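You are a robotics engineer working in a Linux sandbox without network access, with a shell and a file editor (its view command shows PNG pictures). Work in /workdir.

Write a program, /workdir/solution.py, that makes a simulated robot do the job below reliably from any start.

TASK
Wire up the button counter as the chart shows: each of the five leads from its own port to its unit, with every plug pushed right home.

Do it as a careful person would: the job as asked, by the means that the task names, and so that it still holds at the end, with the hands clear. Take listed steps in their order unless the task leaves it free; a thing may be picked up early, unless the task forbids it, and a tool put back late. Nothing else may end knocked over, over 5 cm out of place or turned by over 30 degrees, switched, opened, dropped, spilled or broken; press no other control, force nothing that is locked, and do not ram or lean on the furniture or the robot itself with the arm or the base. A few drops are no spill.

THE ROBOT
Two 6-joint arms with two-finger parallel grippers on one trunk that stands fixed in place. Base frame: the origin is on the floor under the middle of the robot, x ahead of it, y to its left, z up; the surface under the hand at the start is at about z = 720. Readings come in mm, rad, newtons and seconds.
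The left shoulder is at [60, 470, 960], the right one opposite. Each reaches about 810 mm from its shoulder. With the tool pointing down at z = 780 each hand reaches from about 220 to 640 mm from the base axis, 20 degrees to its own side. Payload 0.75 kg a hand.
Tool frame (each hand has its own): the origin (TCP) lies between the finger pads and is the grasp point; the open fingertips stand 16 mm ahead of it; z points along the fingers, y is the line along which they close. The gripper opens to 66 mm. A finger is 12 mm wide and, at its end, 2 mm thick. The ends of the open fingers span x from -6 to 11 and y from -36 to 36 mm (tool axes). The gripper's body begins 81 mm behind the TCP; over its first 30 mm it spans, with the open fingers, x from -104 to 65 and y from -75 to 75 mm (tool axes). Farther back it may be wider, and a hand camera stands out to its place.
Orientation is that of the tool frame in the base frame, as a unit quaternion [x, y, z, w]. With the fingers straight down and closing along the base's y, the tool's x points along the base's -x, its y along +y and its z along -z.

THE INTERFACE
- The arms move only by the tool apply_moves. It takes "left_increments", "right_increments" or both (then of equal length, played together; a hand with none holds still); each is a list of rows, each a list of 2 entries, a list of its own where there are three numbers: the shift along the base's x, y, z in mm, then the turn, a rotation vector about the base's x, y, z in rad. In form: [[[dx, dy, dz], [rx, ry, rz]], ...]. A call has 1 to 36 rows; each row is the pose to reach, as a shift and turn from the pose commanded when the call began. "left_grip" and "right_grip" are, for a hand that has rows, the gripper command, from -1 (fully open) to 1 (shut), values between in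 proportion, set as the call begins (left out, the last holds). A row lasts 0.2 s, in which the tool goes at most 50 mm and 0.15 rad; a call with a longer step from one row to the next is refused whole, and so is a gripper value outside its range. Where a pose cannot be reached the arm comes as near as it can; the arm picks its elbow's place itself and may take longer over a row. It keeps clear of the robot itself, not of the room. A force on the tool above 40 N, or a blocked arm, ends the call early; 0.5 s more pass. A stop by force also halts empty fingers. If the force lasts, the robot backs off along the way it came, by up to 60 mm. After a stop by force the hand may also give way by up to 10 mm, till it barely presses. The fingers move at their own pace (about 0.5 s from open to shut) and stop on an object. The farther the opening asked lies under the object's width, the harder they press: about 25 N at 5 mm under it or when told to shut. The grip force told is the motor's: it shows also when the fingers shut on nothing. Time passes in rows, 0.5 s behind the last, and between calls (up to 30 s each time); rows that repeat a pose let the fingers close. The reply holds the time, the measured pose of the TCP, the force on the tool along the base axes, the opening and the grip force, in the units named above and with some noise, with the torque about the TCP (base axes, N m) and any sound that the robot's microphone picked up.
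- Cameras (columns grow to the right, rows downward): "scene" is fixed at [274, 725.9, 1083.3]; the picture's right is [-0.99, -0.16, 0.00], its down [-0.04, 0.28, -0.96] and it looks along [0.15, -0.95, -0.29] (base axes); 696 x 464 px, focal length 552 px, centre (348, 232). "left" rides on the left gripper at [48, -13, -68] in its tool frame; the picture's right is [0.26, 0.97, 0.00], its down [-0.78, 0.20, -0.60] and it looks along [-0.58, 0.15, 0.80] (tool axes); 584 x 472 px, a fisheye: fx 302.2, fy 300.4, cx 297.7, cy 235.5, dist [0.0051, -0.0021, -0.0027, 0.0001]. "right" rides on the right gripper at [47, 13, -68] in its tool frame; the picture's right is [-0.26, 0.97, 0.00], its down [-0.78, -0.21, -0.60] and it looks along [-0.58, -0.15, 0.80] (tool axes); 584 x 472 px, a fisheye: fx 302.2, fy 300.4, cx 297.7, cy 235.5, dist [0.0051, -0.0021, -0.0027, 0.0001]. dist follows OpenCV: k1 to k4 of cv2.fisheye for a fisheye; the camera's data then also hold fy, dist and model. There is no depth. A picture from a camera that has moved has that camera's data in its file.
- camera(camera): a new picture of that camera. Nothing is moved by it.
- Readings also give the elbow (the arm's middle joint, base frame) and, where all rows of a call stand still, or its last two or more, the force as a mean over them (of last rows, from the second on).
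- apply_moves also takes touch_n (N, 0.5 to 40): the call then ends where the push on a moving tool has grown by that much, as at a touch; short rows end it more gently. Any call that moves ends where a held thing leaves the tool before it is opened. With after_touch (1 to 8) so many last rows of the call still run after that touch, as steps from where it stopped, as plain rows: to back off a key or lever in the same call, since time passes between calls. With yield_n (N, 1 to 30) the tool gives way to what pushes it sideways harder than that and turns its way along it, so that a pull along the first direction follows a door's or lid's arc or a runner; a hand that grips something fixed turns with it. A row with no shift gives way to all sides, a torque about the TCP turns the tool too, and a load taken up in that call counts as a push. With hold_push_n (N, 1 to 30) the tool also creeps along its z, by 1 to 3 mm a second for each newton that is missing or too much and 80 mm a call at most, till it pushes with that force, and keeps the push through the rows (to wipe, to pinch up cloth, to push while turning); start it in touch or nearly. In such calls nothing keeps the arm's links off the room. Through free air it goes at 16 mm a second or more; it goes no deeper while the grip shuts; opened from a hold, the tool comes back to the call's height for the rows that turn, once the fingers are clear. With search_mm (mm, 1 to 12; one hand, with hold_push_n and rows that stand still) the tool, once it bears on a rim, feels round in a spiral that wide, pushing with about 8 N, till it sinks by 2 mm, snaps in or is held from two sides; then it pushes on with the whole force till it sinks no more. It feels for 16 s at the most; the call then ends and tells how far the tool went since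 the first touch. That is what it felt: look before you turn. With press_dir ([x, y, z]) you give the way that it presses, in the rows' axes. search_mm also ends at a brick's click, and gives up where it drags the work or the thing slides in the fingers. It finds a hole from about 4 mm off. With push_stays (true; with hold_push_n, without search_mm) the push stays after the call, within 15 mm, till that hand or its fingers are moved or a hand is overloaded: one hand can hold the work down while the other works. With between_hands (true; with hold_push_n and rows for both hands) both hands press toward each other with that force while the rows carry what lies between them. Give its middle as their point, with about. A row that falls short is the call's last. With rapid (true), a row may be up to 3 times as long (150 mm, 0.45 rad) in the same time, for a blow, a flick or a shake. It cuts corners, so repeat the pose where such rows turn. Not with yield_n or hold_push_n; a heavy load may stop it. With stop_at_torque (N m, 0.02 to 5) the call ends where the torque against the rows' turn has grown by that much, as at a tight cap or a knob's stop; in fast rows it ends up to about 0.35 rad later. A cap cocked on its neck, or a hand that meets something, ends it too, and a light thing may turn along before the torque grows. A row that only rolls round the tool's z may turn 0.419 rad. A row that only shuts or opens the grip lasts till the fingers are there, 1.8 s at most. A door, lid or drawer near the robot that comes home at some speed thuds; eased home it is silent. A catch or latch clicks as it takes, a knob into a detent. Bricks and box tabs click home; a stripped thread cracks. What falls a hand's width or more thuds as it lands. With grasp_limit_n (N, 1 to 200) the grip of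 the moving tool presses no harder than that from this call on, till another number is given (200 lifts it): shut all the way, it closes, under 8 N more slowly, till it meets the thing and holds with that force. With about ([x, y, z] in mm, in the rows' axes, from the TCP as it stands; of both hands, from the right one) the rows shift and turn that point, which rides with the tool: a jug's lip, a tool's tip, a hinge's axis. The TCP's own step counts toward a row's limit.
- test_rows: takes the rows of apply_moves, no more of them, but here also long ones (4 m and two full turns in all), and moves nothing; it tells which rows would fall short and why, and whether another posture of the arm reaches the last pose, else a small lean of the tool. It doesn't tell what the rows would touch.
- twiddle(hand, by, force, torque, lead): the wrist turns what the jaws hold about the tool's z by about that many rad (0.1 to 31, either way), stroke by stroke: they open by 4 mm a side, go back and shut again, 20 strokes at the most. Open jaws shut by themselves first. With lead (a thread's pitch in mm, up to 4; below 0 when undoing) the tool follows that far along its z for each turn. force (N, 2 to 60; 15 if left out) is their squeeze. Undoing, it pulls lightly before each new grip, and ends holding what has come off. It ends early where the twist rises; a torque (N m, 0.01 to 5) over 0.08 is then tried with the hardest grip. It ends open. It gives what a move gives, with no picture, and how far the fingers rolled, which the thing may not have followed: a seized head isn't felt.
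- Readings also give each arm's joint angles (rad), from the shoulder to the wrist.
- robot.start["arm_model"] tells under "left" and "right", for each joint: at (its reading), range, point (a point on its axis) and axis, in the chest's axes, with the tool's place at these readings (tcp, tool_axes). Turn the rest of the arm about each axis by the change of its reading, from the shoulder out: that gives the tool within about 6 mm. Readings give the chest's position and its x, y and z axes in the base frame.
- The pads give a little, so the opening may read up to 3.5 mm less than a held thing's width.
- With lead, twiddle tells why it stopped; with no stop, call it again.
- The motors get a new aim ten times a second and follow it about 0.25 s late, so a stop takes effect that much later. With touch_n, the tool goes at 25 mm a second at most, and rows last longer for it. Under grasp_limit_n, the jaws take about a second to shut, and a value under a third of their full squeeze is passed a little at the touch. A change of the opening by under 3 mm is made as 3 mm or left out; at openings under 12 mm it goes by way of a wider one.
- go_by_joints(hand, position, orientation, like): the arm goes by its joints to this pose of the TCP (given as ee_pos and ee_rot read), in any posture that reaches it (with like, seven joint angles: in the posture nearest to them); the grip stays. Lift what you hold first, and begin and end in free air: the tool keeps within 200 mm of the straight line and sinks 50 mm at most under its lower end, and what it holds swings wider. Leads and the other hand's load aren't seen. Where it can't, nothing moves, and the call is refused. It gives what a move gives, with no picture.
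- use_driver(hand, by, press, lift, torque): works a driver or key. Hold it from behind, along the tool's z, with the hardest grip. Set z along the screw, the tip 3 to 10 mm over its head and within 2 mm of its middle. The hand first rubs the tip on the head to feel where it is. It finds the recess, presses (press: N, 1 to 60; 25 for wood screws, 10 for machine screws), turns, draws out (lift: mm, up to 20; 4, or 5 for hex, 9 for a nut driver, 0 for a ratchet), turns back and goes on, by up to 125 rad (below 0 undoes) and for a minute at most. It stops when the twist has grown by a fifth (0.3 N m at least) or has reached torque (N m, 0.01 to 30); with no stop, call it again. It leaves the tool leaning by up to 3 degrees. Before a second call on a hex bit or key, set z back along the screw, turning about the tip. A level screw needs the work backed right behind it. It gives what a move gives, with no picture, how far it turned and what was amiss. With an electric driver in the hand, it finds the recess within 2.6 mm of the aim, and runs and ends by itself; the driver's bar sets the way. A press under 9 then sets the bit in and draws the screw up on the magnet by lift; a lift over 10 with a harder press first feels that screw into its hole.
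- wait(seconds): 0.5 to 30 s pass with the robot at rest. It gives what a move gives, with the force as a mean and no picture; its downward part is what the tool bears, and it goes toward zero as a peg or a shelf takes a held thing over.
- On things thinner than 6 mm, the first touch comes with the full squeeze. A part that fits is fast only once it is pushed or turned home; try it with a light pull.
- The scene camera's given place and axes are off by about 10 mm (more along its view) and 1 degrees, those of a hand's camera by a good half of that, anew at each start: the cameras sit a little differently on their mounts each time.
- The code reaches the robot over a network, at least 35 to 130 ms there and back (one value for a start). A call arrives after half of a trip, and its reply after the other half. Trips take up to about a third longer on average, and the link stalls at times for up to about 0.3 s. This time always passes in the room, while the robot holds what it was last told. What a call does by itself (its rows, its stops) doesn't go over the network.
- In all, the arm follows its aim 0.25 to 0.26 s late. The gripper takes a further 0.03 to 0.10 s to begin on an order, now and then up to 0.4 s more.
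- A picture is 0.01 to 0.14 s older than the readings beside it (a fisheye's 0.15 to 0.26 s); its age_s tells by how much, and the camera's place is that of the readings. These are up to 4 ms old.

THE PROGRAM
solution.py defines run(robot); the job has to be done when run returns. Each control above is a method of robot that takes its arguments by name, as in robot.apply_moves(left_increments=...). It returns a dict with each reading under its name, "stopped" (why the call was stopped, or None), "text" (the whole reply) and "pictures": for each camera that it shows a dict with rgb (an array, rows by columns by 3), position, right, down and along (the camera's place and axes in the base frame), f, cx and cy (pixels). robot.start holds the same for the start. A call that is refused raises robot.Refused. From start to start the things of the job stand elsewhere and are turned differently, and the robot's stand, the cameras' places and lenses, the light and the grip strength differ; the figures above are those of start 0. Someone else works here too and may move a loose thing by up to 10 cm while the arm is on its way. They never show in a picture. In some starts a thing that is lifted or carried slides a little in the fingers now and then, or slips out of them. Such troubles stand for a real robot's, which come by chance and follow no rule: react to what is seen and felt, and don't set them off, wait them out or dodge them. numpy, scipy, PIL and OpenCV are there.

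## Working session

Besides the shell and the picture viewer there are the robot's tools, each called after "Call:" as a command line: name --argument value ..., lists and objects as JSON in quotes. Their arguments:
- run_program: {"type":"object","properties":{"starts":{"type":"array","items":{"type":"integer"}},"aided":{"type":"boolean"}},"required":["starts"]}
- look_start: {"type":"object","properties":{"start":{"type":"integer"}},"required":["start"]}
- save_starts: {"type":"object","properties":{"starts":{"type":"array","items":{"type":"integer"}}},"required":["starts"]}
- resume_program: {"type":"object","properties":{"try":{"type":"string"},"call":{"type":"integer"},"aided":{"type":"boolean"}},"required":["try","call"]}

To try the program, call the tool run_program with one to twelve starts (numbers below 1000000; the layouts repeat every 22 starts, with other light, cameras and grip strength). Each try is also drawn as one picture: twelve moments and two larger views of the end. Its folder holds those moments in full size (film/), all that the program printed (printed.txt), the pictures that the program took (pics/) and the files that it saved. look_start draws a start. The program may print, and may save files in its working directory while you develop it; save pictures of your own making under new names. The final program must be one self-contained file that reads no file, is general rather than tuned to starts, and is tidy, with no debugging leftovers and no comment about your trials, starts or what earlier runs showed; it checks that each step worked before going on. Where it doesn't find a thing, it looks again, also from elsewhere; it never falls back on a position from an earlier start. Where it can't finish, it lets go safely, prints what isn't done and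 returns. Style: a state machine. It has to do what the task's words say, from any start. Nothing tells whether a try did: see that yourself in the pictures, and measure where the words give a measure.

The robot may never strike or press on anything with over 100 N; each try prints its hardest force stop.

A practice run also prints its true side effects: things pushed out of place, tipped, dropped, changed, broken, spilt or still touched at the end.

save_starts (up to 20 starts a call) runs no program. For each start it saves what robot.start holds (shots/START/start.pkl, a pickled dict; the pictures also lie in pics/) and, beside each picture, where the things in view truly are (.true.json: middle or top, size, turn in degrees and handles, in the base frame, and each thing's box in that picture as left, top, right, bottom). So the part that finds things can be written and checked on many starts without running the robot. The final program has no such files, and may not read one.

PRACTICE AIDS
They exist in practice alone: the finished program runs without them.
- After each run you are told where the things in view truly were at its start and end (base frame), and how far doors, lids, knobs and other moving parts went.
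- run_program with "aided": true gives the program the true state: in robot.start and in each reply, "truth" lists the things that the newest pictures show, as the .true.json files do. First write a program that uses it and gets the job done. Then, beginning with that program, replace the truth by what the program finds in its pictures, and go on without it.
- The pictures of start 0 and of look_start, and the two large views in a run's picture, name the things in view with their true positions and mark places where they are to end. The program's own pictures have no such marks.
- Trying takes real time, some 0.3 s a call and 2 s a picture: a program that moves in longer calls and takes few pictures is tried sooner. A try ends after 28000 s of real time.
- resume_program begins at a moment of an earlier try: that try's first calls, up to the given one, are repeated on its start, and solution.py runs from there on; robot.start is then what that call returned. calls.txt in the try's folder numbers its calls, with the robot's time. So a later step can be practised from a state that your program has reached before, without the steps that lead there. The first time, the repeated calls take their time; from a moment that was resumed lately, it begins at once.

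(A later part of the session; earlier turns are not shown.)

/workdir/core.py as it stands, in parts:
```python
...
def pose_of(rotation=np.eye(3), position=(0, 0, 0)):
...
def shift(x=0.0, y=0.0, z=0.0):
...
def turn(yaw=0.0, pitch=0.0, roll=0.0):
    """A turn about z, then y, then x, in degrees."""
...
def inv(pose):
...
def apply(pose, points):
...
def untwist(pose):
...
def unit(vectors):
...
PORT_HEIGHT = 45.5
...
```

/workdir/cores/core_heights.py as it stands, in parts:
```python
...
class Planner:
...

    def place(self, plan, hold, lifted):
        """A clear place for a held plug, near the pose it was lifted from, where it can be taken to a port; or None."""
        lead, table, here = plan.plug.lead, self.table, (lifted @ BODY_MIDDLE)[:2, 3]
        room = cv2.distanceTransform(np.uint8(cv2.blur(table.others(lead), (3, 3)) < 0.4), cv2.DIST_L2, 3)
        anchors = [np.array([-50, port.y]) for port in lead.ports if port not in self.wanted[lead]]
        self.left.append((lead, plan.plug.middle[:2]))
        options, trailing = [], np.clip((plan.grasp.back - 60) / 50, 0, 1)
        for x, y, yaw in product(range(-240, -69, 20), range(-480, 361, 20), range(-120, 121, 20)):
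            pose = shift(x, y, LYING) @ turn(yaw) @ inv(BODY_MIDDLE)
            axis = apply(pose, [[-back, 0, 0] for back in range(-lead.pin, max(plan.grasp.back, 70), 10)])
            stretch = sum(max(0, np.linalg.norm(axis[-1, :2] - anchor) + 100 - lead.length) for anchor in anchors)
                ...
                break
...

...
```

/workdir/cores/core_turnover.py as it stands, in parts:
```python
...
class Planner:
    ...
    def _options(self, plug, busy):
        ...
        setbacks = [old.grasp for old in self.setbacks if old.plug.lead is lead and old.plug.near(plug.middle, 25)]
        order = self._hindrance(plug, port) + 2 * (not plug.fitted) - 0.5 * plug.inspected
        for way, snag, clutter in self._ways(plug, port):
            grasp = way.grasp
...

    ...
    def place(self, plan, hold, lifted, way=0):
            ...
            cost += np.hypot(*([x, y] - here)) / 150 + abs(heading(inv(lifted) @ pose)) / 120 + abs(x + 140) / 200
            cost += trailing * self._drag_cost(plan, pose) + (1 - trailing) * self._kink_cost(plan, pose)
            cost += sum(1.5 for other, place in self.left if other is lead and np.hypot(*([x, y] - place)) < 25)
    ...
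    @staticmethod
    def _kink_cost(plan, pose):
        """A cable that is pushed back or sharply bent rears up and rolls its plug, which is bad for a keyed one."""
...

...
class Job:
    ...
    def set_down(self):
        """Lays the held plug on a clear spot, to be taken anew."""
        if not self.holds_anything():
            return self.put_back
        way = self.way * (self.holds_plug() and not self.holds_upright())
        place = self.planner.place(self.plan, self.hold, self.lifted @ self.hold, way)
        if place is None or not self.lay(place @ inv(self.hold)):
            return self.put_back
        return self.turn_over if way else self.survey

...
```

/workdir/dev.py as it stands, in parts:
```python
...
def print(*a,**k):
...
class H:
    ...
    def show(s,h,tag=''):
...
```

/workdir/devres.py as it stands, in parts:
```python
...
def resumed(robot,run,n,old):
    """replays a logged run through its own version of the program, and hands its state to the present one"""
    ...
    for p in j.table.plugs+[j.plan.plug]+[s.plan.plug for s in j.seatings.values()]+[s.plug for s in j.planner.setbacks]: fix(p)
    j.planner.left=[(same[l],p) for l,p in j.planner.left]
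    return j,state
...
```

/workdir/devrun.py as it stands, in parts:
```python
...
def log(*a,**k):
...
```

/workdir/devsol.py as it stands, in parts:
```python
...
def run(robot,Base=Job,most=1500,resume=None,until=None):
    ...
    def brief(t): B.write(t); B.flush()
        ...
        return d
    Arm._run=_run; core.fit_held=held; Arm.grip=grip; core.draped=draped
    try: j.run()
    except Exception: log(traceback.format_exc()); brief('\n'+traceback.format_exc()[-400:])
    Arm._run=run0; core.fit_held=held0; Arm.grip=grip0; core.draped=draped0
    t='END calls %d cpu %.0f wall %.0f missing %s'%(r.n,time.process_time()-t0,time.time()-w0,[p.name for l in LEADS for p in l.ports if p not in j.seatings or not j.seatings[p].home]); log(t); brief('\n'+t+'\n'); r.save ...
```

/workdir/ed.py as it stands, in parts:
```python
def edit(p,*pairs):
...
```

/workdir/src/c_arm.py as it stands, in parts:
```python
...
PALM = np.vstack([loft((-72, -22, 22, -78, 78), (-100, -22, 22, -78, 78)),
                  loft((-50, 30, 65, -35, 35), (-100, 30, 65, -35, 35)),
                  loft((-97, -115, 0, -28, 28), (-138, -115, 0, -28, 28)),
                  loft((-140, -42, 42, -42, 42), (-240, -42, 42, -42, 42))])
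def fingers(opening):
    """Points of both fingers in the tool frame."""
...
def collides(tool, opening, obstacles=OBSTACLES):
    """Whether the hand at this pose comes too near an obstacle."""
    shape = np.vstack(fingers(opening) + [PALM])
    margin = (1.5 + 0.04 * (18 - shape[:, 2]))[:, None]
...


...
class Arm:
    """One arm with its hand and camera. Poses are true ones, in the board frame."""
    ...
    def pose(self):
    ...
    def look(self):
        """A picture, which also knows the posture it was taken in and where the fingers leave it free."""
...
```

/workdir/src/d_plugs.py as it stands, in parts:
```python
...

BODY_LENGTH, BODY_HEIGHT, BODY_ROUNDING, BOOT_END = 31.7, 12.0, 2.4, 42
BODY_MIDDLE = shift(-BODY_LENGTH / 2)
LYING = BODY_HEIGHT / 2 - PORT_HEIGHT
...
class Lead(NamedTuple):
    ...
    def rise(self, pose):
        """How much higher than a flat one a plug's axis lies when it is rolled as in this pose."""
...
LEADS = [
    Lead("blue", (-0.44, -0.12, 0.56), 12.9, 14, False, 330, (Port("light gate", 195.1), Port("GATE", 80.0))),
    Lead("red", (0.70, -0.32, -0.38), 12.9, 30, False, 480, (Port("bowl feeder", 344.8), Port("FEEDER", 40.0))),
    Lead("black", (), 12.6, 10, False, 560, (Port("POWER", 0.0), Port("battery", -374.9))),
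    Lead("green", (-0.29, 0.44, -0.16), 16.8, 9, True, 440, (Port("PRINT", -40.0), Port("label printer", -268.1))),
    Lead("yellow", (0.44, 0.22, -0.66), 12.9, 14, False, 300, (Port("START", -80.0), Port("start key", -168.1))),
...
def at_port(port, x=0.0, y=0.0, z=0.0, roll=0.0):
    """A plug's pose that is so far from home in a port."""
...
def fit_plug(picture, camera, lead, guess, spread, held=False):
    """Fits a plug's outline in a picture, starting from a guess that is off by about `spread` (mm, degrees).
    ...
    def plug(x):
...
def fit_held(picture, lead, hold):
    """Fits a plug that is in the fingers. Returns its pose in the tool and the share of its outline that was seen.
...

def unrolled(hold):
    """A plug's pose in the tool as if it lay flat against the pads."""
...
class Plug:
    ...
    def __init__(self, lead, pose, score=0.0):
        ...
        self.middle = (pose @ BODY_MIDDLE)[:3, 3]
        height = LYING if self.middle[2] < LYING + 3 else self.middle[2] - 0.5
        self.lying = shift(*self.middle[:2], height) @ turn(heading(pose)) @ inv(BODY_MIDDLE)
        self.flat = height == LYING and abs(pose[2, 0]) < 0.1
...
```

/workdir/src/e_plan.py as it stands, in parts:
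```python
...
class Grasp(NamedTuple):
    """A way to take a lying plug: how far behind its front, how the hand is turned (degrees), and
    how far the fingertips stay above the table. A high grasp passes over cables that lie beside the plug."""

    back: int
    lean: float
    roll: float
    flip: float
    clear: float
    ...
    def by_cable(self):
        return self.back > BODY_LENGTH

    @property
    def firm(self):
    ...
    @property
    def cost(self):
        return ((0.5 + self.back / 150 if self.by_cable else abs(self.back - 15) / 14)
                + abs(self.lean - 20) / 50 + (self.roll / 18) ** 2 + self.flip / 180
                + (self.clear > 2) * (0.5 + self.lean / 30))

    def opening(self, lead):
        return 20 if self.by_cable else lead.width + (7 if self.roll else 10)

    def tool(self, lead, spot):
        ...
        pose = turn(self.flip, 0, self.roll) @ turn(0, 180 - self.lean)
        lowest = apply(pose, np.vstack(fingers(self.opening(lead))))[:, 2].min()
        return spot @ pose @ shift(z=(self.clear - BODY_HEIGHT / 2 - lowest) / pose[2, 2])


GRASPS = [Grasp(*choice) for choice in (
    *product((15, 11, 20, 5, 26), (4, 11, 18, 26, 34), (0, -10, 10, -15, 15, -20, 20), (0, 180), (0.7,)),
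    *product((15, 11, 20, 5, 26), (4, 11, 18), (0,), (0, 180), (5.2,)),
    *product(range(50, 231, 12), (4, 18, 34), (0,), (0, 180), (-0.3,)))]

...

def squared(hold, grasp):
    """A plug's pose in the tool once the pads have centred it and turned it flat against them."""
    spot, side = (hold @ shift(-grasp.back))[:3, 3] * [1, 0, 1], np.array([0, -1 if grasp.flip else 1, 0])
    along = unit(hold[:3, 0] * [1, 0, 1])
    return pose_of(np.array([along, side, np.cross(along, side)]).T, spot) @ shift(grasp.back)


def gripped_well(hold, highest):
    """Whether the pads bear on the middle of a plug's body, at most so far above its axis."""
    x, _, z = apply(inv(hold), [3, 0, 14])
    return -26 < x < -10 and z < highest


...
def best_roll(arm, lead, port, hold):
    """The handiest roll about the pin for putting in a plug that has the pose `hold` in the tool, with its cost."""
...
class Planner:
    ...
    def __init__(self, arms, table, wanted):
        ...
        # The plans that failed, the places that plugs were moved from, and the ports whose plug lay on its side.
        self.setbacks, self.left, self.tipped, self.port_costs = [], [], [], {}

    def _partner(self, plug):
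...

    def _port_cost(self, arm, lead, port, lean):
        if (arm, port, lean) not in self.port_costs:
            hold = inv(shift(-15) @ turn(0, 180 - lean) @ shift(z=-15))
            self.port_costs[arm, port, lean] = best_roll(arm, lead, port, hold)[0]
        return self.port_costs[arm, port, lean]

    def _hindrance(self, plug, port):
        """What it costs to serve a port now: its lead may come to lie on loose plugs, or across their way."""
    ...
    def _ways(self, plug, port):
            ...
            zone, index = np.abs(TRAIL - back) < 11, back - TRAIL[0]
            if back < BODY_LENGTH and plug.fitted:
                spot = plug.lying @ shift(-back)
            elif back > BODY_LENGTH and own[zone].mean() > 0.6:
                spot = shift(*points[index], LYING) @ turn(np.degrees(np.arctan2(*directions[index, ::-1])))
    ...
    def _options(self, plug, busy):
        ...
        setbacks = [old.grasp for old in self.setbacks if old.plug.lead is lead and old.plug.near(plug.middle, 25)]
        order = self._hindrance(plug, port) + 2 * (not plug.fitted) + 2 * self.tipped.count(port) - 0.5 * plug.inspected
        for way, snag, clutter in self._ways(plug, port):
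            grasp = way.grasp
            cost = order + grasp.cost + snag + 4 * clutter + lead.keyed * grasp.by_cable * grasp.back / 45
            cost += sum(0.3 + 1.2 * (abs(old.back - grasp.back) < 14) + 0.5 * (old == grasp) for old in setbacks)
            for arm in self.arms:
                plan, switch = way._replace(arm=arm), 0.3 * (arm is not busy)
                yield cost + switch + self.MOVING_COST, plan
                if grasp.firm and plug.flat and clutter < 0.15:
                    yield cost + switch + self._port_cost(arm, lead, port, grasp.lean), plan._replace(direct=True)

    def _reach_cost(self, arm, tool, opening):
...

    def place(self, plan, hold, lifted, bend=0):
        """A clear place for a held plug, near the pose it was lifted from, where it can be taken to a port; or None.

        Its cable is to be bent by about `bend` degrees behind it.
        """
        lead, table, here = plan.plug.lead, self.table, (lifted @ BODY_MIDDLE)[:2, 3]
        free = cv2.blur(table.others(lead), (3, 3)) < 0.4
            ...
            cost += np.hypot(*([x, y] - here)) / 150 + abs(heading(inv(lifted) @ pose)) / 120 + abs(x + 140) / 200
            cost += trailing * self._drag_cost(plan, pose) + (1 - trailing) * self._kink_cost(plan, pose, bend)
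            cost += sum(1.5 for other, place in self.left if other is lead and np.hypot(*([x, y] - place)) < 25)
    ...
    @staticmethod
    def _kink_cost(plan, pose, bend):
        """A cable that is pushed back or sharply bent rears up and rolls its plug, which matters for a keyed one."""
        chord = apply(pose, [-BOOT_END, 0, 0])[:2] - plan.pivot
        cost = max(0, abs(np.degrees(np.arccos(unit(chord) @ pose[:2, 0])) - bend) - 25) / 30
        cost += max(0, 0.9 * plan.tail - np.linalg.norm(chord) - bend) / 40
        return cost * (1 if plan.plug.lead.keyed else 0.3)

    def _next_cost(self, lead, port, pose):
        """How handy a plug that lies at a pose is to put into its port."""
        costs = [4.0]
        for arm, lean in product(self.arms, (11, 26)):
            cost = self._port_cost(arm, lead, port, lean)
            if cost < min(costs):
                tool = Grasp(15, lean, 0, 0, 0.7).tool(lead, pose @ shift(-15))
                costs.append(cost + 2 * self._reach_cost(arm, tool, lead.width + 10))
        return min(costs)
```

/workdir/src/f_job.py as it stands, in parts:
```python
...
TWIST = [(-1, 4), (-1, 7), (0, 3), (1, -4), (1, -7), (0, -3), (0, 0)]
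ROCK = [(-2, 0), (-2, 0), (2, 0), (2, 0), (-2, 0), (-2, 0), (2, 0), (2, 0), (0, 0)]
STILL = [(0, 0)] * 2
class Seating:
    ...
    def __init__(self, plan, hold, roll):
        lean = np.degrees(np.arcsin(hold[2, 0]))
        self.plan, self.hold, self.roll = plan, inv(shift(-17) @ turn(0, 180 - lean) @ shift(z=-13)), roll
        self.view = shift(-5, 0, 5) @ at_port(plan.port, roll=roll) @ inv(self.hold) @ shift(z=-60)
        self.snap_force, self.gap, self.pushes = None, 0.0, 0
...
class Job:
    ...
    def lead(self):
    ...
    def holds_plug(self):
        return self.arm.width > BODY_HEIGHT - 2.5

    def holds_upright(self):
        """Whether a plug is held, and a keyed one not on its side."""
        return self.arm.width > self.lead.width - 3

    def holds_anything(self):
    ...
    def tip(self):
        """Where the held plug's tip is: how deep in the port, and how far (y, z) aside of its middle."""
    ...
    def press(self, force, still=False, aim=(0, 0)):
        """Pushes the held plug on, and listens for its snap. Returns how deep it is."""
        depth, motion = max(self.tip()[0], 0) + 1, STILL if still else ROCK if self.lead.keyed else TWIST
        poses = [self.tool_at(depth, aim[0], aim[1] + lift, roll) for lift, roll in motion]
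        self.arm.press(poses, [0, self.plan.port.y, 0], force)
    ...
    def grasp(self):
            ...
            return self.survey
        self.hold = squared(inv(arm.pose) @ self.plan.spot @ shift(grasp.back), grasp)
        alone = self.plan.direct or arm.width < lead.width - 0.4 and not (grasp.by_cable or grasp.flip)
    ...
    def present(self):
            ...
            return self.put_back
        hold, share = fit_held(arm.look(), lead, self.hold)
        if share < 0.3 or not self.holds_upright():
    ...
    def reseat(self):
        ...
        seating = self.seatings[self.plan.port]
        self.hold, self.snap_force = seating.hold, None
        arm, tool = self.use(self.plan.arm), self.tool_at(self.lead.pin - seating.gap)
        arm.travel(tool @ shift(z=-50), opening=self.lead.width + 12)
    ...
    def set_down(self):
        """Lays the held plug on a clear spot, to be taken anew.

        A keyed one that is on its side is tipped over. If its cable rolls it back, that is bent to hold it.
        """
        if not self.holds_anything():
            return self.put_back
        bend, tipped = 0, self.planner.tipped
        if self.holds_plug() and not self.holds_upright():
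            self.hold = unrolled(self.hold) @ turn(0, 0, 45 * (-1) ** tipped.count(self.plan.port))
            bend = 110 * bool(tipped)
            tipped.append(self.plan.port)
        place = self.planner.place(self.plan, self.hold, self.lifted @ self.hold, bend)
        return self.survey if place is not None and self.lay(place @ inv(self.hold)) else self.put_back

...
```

```bash
cd /workdir && python - <<'E'
from ed import edit
edit('src/c_arm.py',
('''    """Whether the hand at this pose comes too near an obstacle."""
''','''    """Whether the hand at this pose comes too near an obstacle, or its palm touches the table."""
    if apply(tool, PALM)[:, 2].min() < -PORT_HEIGHT:
        return True
'''))
edit('src/d_plugs.py',
('BODY_LENGTH, BODY_HEIGHT, BODY_ROUNDING, BOOT_END = 31.7, 12.0, 2.4, 42','BODY_LENGTH, BODY_HEIGHT, BODY_ROUNDING, BOOT_END, BOOT_WIDTH = 31.7, 12.0, 2.4, 42, 6.5'),
('''def unrolled(hold):''','''def fit_held_by_boot(picture, lead, hold):
    """The same for a plug that is held by its round boot, on which it may be rolled by any angle."""
    fits = [fit_plug(picture, picture.arm.seat, lead, hold @ turn(0, 0, roll), [2, 2, 2, 10, 4, 3])
            for roll in (0, -25, 25, -50, 50)]
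    return max(fits, key=lambda fit: fit[1] - 0.1 * np.linalg.norm(untwist(inv(hold) @ fit[0])[3:]))


def unrolled(hold):'''),
('''        height = LYING if self.middle[2] < LYING + 3 else self.middle[2] - 0.5
''','''        height = self.middle[2] - lead.keyed * lead.rise(pose)
        height = LYING if height < LYING + 3 else height - 0.5
'''))
edit('src/e_plan.py',
('''    how far the fingertips stay above the table. A high grasp passes over cables that lie beside the plug."""
''','''    how far the fingertips stay above the table. A high grasp passes over cables that lie beside the plug.

    A keyed plug that stands on its side is taken by its round boot. The hand then makes the quarter turn
    from being tilted one way at the table to being tilted the other way at the port.
    """
'''),
('''        return self.back > BODY_LENGTH

''','''        return self.back > BOOT_END

    @property
    def by_boot(self):
        return self.back == BOOT_END

'''),
('''    def cost(self):
        return (''','''    def cost(self):
        if self.by_boot:
            return abs(self.lean + 25) / 50
        return ('''),
('''        return 20 if self.by_cable else lead.width + (7 if self.roll else 10)
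''','''        return 20 if self.by_cable else BOOT_WIDTH + 7 if self.by_boot else lead.width + (7 if self.roll else 10)

    def attitude(self, lead):
        """The pose of the plug that is to be taken against that of one that lies flat."""
        roll = turn(0, 0, -90 * self.by_boot * np.sign(self.roll))
        return shift(z=lead.rise(roll)) @ roll
'''),
('''        lowest = apply(pose, np.vstack(fingers(self.opening(lead))))[:, 2].min()
        return spot @ pose @ shift(z=(self.clear - BODY_HEIGHT / 2 - lowest) / pose[2, 2])
''','''        pose[2, 3] = self.attitude(lead)[2, 3]
        lowest = apply(pose, np.vstack(fingers(self.opening(lead))))[:, 2].min()
        return spot @ pose @ shift(z=(self.clear - BODY_HEIGHT / 2 - lowest) / pose[2, 2])

    def hold(self, lead, spot):
        """A plug's pose in the tool once the pads have centred a spot on it and turned its body flat against them."""
        if self.by_boot:
            return spot @ shift(self.back) @ self.attitude(lead)
        along, side = unit(spot[:3, 0] * [1, 0, 1]), np.array([0, -1 if self.flip else 1, 0])
        return pose_of(np.array([along, side, np.cross(along, side)]).T, spot[:3, 3] * [1, 0, 1]) @ shift(self.back)
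'''),
('''    *product(range(50, 231, 12),''','''    *product((BOOT_END,), (-10, -20, -30, -40), (-32, 32), (180,), (0,)),
    *product(range(50, 231, 12),'''),
('''def squared(hold, grasp):
    """A plug's pose in the tool once the pads have centred it and turned it flat against them."""
    spot, side = (hold @ shift(-grasp.back))[:3, 3] * [1, 0, 1], np.array([0, -1 if grasp.flip else 1, 0])
    along = unit(hold[:3, 0] * [1, 0, 1])
    return pose_of(np.array([along, side, np.cross(along, side)]).T, spot) @ shift(grasp.back)


''',''),
('''    """Whether the pads bear on the middle of a plug's body, at most so far above its axis."""
    x, _, z = apply(inv(hold), [3, 0, 14])
    return -26 < x < -10 and z < highest
''','''    """Whether the pads bear on the middle of a plug's body or on its boot, at most so far above its axis."""
    x, _, z = apply(inv(hold), [3, 0, 14])
    return (-26 < x < -10 or -45 < x < -34) and z < highest
'''),
('''        self.setbacks, self.left, self.tipped, self.port_costs = [], [], [], {}
''','''        self.setbacks, self.left, self.sidelong, self.port_costs = [], [], [], {}

    def tipping(self, port):
        """By how much to roll a plug that is held on its side when it is laid down.

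        In turn it is left standing, to be taken by its boot, and tipped over to either side.
        """
        self.sidelong.append(port)
        return 0 if self._standing(port) else 45 * (-1) ** self.sidelong.count(port)

    def _standing(self, port):
        return self.sidelong.count(port) % 3 == 1
'''),
('''    def _port_cost(self, arm, lead, port, lean):
        if (arm, port, lean) not in self.port_costs:
            hold = inv(shift(-15) @ turn(0, 180 - lean) @ shift(z=-15))
            self.port_costs[arm, port, lean] = best_roll(arm, lead, port, hold)[0]
        return self.port_costs[arm, port, lean]
''','''    def _port_cost(self, arm, lead, port, grasp):
        """How handy it is for an arm to put in a plug that it has taken with such a grasp."""
        grasp = grasp if grasp.by_boot else Grasp(15, grasp.lean, 0, 0, -1)
        if (arm, port, grasp) not in self.port_costs:
            hold = grasp.hold(lead, inv(grasp.tool(lead, np.eye(4))))
            self.port_costs[arm, port, grasp] = best_roll(arm, lead, port, hold)[0]
        return self.port_costs[arm, port, grasp]
'''),
('''            if back < BODY_LENGTH and plug.fitted:
                spot = plug.lying @ shift(-back)
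            elif back > BODY_LENGTH and own''','''            if plug.fitted and (back < BOOT_END or back == BOOT_END and self._standing(port)):
                spot = plug.lying @ shift(-back)
            elif back > BOOT_END and own'''),
('''        order = self._hindrance(plug, port) + 2 * (not plug.fitted) + 2 * self.tipped.count(port) - 0.5 * plug.inspected
''','''        order = self._hindrance(plug, port) + 2 * (not plug.fitted) - 0.5 * plug.inspected
'''),
('''            cost += sum(0.3 + 1.2''','''            cost += (not grasp.by_boot) * (2 * self.sidelong.count(port) + 3 * self._standing(port))
            cost += sum(0.3 + 1.2'''),
('''                yield cost + switch + self.MOVING_COST, plan
                if grasp.firm and plug.flat and clutter < 0.15:
                    yield cost + switch + self._port_cost(arm, lead, port, grasp.lean), plan._replace(direct=True)
''','''                if not grasp.by_boot:
                    yield cost + switch + self.MOVING_COST, plan
                if (grasp.firm or grasp.by_boot) and plug.flat and clutter < 0.15:
                    yield cost + switch + self._port_cost(arm, lead, port, grasp), plan._replace(direct=True)
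'''),
('''    def place(self, plan, hold, lifted, bend=0):
        """A clear place for a held plug, near the pose it was lifted from, where it can be taken to a port; or None.

        Its cable is to be bent by about `bend` degrees behind it.
        """
''','''    def place(self, plan, hold, lifted):
        """A clear place for a held plug, near the pose it was lifted from, where it can be taken to a port; or None."""
'''),
('self._kink_cost(plan, pose, bend)','self._kink_cost(plan, pose)'),
('def _kink_cost(plan, pose, bend):','def _kink_cost(plan, pose):'),
('''        cost = max(0, abs(np.degrees(np.arccos(unit(chord) @ pose[:2, 0])) - bend) - 25) / 30
        cost += max(0, 0.9 * plan.tail - np.linalg.norm(chord) - bend) / 40
''','''        cost = max(0, np.degrees(np.arccos(unit(chord) @ pose[:2, 0])) - 25) / 30
        cost += max(0, 0.9 * plan.tail - np.linalg.norm(chord)) / 40
'''),
('''        costs = [4.0]
        for arm, lean in product(self.arms, (11, 26)):
            cost = self._port_cost(arm, lead, port, lean)
            if cost < min(costs):
                tool = Grasp(15, lean, 0, 0, 0.7).tool(lead, pose @ shift(-15))
                costs.append(cost + 2 * self._reach_cost(arm, tool, lead.width + 10))
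        return min(costs)
''','''        costs, grasps = [4.0], [Grasp(15, lean, 0, 0, 0.7) for lean in (11, 26)]
        if self._standing(port):
            costs, grasps = [8.0], [grasp for grasp in GRASPS if grasp.by_boot]
        for arm, grasp in product(self.arms, grasps):
            cost = self._port_cost(arm, lead, port, grasp)
            if cost < min(costs):
                tool = grasp.tool(lead, pose @ shift(-grasp.back))
                costs.append(cost + 2 * self._reach_cost(arm, tool, grasp.opening(lead)))
        return min(costs)
'''))
edit('src/f_job.py',
('''        self.plan, self.hold, self.roll = plan, inv(shift(-17) @ turn(0, 180 - lean) @ shift(z=-13)), roll
''','''        self.plan, self.roll = plan._replace(grasp=Grasp(17, lean, 0, 0, 0)), roll
        self.hold = inv(shift(-17) @ turn(0, 180 - lean) @ shift(z=-13))
'''),
('''        return self.arm.width > BODY_HEIGHT - 2.5
''','''        return self.arm.width > (BOOT_WIDTH if self.plan.grasp.by_boot else BODY_HEIGHT) - 2.5
'''),
('''        """Whether a plug is held, and a keyed one not on its side."""
        return self.arm.width > self.lead.width - 3
''','''        """Whether a plug is held so that it can be put in: a keyed one not by its body's broad faces."""
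        if self.plan.grasp.by_boot:
            return abs(self.arm.width - BOOT_WIDTH) < 2.5
        return self.arm.width > self.lead.width - 3
'''),
('''        depth, motion = max(self.tip()[0], 0) + 1, STILL if still else ROCK if self.lead.keyed else TWIST
''','''        depth, rock = max(self.tip()[0], 0) + 1, self.lead.keyed and not self.plan.grasp.by_boot
        motion = STILL if still else ROCK if rock else TWIST
'''),
('self.hold = squared(inv(arm.pose) @ self.plan.spot @ shift(grasp.back), grasp)','self.hold = grasp.hold(lead, inv(arm.pose) @ self.plan.spot)'),
('hold, share = fit_held(arm.look(), lead, self.hold)','hold, share = (fit_held_by_boot if self.plan.grasp.by_boot else fit_held)(arm.look(), lead, self.hold)'),
('''        self.hold, self.snap_force = seating.hold, None
''','''        self.plan, self.hold, self.snap_force = seating.plan, seating.hold, None
'''),
('''        """Lays the held plug on a clear spot, to be taken anew.

        A keyed one that is on its side is tipped over. If its cable rolls it back, that is bent to hold it.
        """
        if not self.holds_anything():
            return self.put_back
        bend, tipped = 0, self.planner.tipped
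        if self.holds_plug() and not self.holds_upright():
            self.hold = unrolled(self.hold) @ turn(0, 0, 45 * (-1) ** tipped.count(self.plan.port))
            bend = 110 * bool(tipped)
            tipped.append(self.plan.port)
        place = self.planner.place(self.plan, self.hold, self.lifted @ self.hold, bend)
''','''        """Lays the held plug on a clear spot, to be taken anew."""
        if not self.holds_anything() or self.plan.grasp.by_boot:
            return self.put_back
        if self.holds_plug() and not self.holds_upright():
            self.hold = unrolled(self.hold) @ turn(0, 0, self.planner.tipping(self.plan.port))
        place = self.planner.place(self.plan, self.hold, self.lifted @ self.hold)
'''))
edit('devres.py',("    j.planner.left=[","    j.planner.__dict__.setdefault('sidelong',[]); j.planner.port_costs={}\n    j.planner.left=["))
edit('devsol.py',("    Arm._run=_run; core.fit_held=held;","    boot0=core.fit_held_by_boot\n    def boot(*a):\n        h=boot0(*a); log('      boot share %.2f'%h[1],'moved',show(inv(a[2])@h[0])); brief(' b'+('%.2f'%h[1])[1:]); return h\n    core.fit_held_by_boot=boot\n    Arm._run=_run; core.fit_held=held;"),
("    Arm._run=run0;","    core.fit_held_by_boot=boot0; Arm._run=run0;"))
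E
./build.sh; cat > tboot2.py <<'E'
from devres import *; from exp import show
import time
j,_=resumed(None,'053_start359',294,'core_053'); lead=LEADS[3]; P=j.planner
for g in GRASPS:
    if g.by_boot:
        h=g.hold(lead,inv(g.tool(lead,np.eye(4)))); print(g,apply(inv(h),[3,0,14]).round(1),apply(h,[-39.5,0,0]).round(1),[[round(P._port_cost(a,lead,p,g),2) for a in j.rig.arms] for p in lead.ports],round(apply(at_port(lead.ports[1])@inv(h),PALM)[:,2].min()+45.5))
for lean in (4,11,18,26,34):
    g=Grasp(15,lean,0,0,-1); print(lean,show(g.hold(LEADS[0],inv(g.tool(LEADS[0],np.eye(4))))),show(inv(shift(-15)@turn(0,180-lean)@shift(z=-15))))
print([g for g in GRASPS if not g.by_boot and collides(g.tool(lead,shift(-200,0,LYING)),20)])
t=time.time(); P.tipping(j.plan.port); p=P.place(j.plan,unrolled(j.hold),j.lifted@j.hold); print(show(p),time.time()-t)
E
python tboot2.py
```

```text
Grasp(back=42, lean=-10, roll=-32, flip=180, clear=0) [-39.    0.4   0.2] [ 2.5 -0.  14.4] [[inf, inf], [inf, inf]] 22
Grasp(back=42, lean=-10, roll=32, flip=180, clear=0) [-39.   -0.4   0.2] [ 2.5  0.  14.4] [[inf, inf], [inf, inf]] 22
Grasp(back=42, lean=-20, roll=-32, flip=180, clear=0) [-39.2   0.9   0.5] [ 2.3 -0.  14.8] [[inf, inf], [inf, inf]] 18
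Grasp(back=42, lean=-20, roll=32, flip=180, clear=0) [-39.2  -0.9   0.5] [ 2.3  0.  14.8] [[inf, inf], [inf, inf]] 18
Grasp(back=42, lean=-30, roll=-32, flip=180, clear=0) [-39.4   1.2   0.8] [ 2.2 -0.  15.2] [[inf, inf], [np.float64(0.01), inf]] 13
Grasp(back=42, lean=-30, roll=32, flip=180, clear=0) [-39.4  -1.2   0.8] [ 2.2  0.  15.2] [[inf, inf], [np.float64(0.92), inf]] 13
Grasp(back=42, lean=-40, roll=-32, flip=180, clear=0) [-39.5   1.4   0.9] [ 1.9 -0.  15.3] [[inf, inf], [np.float64(0.22), inf]] 7
Grasp(back=42, lean=-40, roll=32, flip=180, clear=0) [-39.5  -1.4   0.9] [ 1.9  0.  15.3] [[inf, inf], [inf, inf]] 7
4 [-15.    0.   12.4 180.   -4.  180. ] [-15.   0.  16. 180.  -4. 180.]
11 [-14.7   0.   15.2 180.  -11.  180. ] [-14.7   0.   17.9 180.  -11.  180. ]
18 [-14.3   0.   17.9 180.  -18.  180. ] [-14.3   0.   19.6 180.  -18.  180. ]
26 [-13.5   0.   20.9 180.  -26.  180. ] [-13.5   0.   21.6 180.  -26.  180. ]
34 [-12.4   0.   23.7 180.  -34.  180. ] [-12.4   0.   23.4 180.  -34.  180. ]
[]
[-167.9 -353.7  -39.5 -120.     0.     0. ] 0.4783337116241455
```

```bash
cd /workdir && ls && wc -l src/*.py core.py && cat solution.py && cat devsol.py && ls runs | tail -20
```

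```text
__pycache__
aimstat.py
aimstat2.py
ba.py
boxes.py
brief.py
build.sh
core.py
cores
cut_log.py
dat.py
dataset.py
dev.py
devres.py
devrun.py
devsol.py
ed.py
exp.py
ffit.py
ffit2.py
font.py
fr.py
fr2.py
gapstat.py
geo.py
gstat.py
hookpics.py
kfit.py
kin.py
lagfit.py
lastpics.py
lay.py
leant.py
mkcal.py
mkheld.py
mont.py
ortho.py
ortho2.py
ortho3.py
ov.py
pfit.py
pics
pv.py
reach.py
reg.py
rs.py
runs
seg.sh
sfm.py
shots
solution.py
src
start0
state.py
stiff.py
t1.py
tboot.py
tboot2.py
tcal.py
tcal2.py
tempty.py
tends.py
tfind.py
theight.py
theld.py
theld2.py
theld3.py
theld4.py
thold.py
thook.py
tlag.py
tmap.py
tmp
toff.py
tonside.py
topts.py
tplan.py
tr.py
troll.py
tseat.py
tside.py
vheld.py
xbend.py
xhook.py
xstretch.py
xtwist.py
   128 src/a_geometry.py
   165 src/b_board.py
   324 src/c_arm.py
   389 src/d_plugs.py
   318 src/e_plan.py
   441 src/f_job.py
  1765 core.py
  3530 total
import sys; sys.path.insert(0,'/workdir')
import xhook
def run(robot): xhook.trial(robot,25,-90,-48,0,where=(-140,-335))
"""development wrapper: runs core.Job with logging against the truth (when aided)"""
import sys; sys.path.insert(0,'/workdir')
import core
from exp import *
from core import *
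STATES='calibrate survey choose inspect approach grasp lift present line_up enter push back_off release reseat set_down put_back recover check'.split()
def run(robot,Base=Job,most=1500,resume=None,until=None):
    r=Proxy(robot); t0=time.process_time(); w0=time.time(); B=open('brief.txt','w')
    def brief(t): B.write(t); B.flush()
    class J(Base):
        def O(s):
            b=s.rig.board[:3,3]; return np.array([496.7+50*round((b[0]-497)/50),50*round(b[1]/50),765.5])
        def true(s,lead,P):
            L,pin=LEN[lead.colour]; c=apply(P,[pin-L/2,0,0])
            T=[(np.array(t['centre'])-s.O(),t['yaw']+90,90-t['tilt']) for t in r.truth if t['name']==lead.colour+' plug']
            return c,(min(T,key=lambda t:np.linalg.norm(t[0]-c)) if T else (c*np.nan,np.nan,np.nan))
        def err(s,lead,P):
            c,(m,yaw,pitch)=s.true(lead,P); d=show(P)
            return np.r_[c-m,(d[3]-yaw+180)%360-180,d[4]-pitch].round(1)
        def held(s): return s.err(s.lead,s.arm.pose@s.hold)
        def press(s,force,still=False,*a):
            out=super().press(force,still,*a); h=s.arm.reply.get('heard') or ''; st=s.arm.reply['stopped'] or ''
            log('      F %d%s'%(force,'s' if still else 'w'),s.tip().round(1),'err',s.held(),s.arm.force,h,st[30:60])
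            brief(' %d:%.0f%s'%(force,out,'*' if h else '!' if st else '')); return out
        def seated(s):
            g=super().seated(); e=s.err(s.lead,at_port(s.plan.port)); t='None' if g is None else '%.1f'%-g[0,3]
            log('      gap',s.plan.port.name,t,g is None or round(heading(g),1),'true',e); brief(' gap%s/%s'%(t,e[0])); return g
    def wrap(name):
        f=getattr(Base,name)
        def g(s,*a):
            n=r.n; out=f(s,*a); p=s.plan; x=''; to=getattr(out,'__name__',None)
            if name=='calibrate': x=(s.rig.board[:3,3],[len(a.sightings) for a in s.rig.arms])
            if name=='survey': x=' '.join('%s(%d,%d,%d)%s%s'%(g.lead.colour[:3],*g.middle[:2],heading(g.pose),'' if g.fitted else '?','!' if np.abs(s.err(g.lead,g.pose)[:3]).max()>8 else '') for g in s.table.plugs)
            if name=='choose' and to in('inspect','approach'):
                x='%s %s %.2f %s %s %s %s slide %s err %s'%(p.plug.lead.colour,show(p.plug.pose).round().astype(int).tolist(),p.plug.score,p.arm.side,tuple(p.grasp),p.port.name,'direct' if p.direct else 'move',p.slide[:2].round(),s.err(p.plug.lead,p.plug.pose).tolist())
                if to=='approach': brief('\n%4d %s(%d,%d,%d)%s %s%s%s%s:'%(n,p.plug.lead.colour[:3],*p.plug.middle[:2],heading(p.plug.pose),'' if p.plug.fitted else '?',p.arm.side[0],str(tuple(p.grasp)).replace(' ','').replace(',0,0,0.7',''),'s%d'%np.linalg.norm(p.slide) if np.linalg.norm(p.slide)>21 else '','>'+p.port.name[:7] if p.direct else ' move'))
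                else: brief(' i')
            if name in('grasp','present') and s.hold is not None and s.arm.squeeze>5: x='w %.1f/%d err %s roll %d pads %s'%(s.arm.width,s.arm.squeeze,s.held(),s.roll,apply(inv(s.hold),[3,0,14]).round(1))
            if name in('set_down','turn_over','put_back','recover','reseat','back_off'): brief(' '+name.upper())
            if (name,to) in(('grasp','survey'),('approach','survey'),('inspect','survey'),('choose','survey')): brief(' %s-FAIL'%name.upper())
            if (name,to)==('choose','check'): brief('\n%4d check%s'%(n,' MISSED-FAIL %s'%[p.name for p,g in s.seatings.items() if g.missed] if s.unfinished() else ''))
            log('%4d %-8s'%(n,name),'->',to,x)
            if r.n>most: log('too many calls'); return None
            if until and until(s,name,to): log('until'); s.finish=lambda:None; return None
            return out
        g.__name__=name; setattr(J,name,g)
    for name in STATES: wrap(name)
    j=J.__new__(J) if resume else J(r)
    if resume:
        import devres; old,first=devres.resumed(r,*resume); j.__dict__.update(Job(Replay(resume[0])).__dict__); j.__dict__.update(old.__dict__); j.calibrate=getattr(j,first); r.n=resume[1]; most+=r.n
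    run0=Arm._run; held0=core.fit_held; grip0=Arm.grip; draped0=core.draped
    def _run(a,path,lags,*x,**k):
        ok=run0(a,path,lags,*x,**k); miss=np.linalg.norm((a.linkage.forward(path[-1])[0]-a.linkage.forward(a.angles)[0])[:3,3])
        reach=[l for l in a.reply['text'].split('\n') if 'out of reach' in l]; st=a.reply['stopped'] or ''
        if not ok or miss>9 or a.reply.get('heard') or reach: log('      call',r.n,'miss %.1f'%miss,show(a.pose)[:3],a.force,a.reply.get('heard') or '',st[:80],reach[0][-90:] if reach else '')
        if st or reach: brief(' <%d %s>'%(r.n,'force' if 'force on' in st else 'blocked' if 'blocked' in st else 'reach' if reach else st[:40]))
        return ok
    def held(*a):
        h=held0(*a); log('      held share %.2f'%h[1],'moved',show(inv(a[2])@h[0])); brief(' h'+('%.2f'%h[1])[1:]); return h
    def grip(a,o):
        ok=grip0(a,o)
        if o==0: log('      shut',a.width,a.squeeze); brief(' w%.1f'%a.width)
        return ok
    def draped(*a):
        d=draped0(*a)
        if d: log('      draped',r.n); brief(' DRAPED%d'%r.n)
        return d
    boot0=core.fit_held_by_boot
    def boot(*a):
        h=boot0(*a); log('      boot share %.2f'%h[1],'moved',show(inv(a[2])@h[0])); brief(' b'+('%.2f'%h[1])[1:]); return h
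    core.fit_held_by_boot=boot
    Arm._run=_run; core.fit_held=held; Arm.grip=grip; core.draped=draped
    try: j.run()
    except Exception: log(traceback.format_exc()); brief('\n'+traceback.format_exc()[-400:])
    core.fit_held_by_boot=boot0; Arm._run=run0; core.fit_held=held0; Arm.grip=grip0; core.draped=draped0
    t='END calls %d cpu %.0f wall %.0f missing %s'%(r.n,time.process_time()-t0,time.time()-w0,[p.name for l in LEADS for p in l.ports if p not in j.seatings or not j.seatings[p].home]); log(t); brief('\n'+t+'\n'); r.save()
050_start271
051_start271
052_start293
053_start334
053_start337
053_start340
053_start342
053_start348
053_start350
053_start359
053_start381
054_start359
055_start359
056_start359
057_start359
058_start359
059_start359
060_start359
061_start359
062_start359
```

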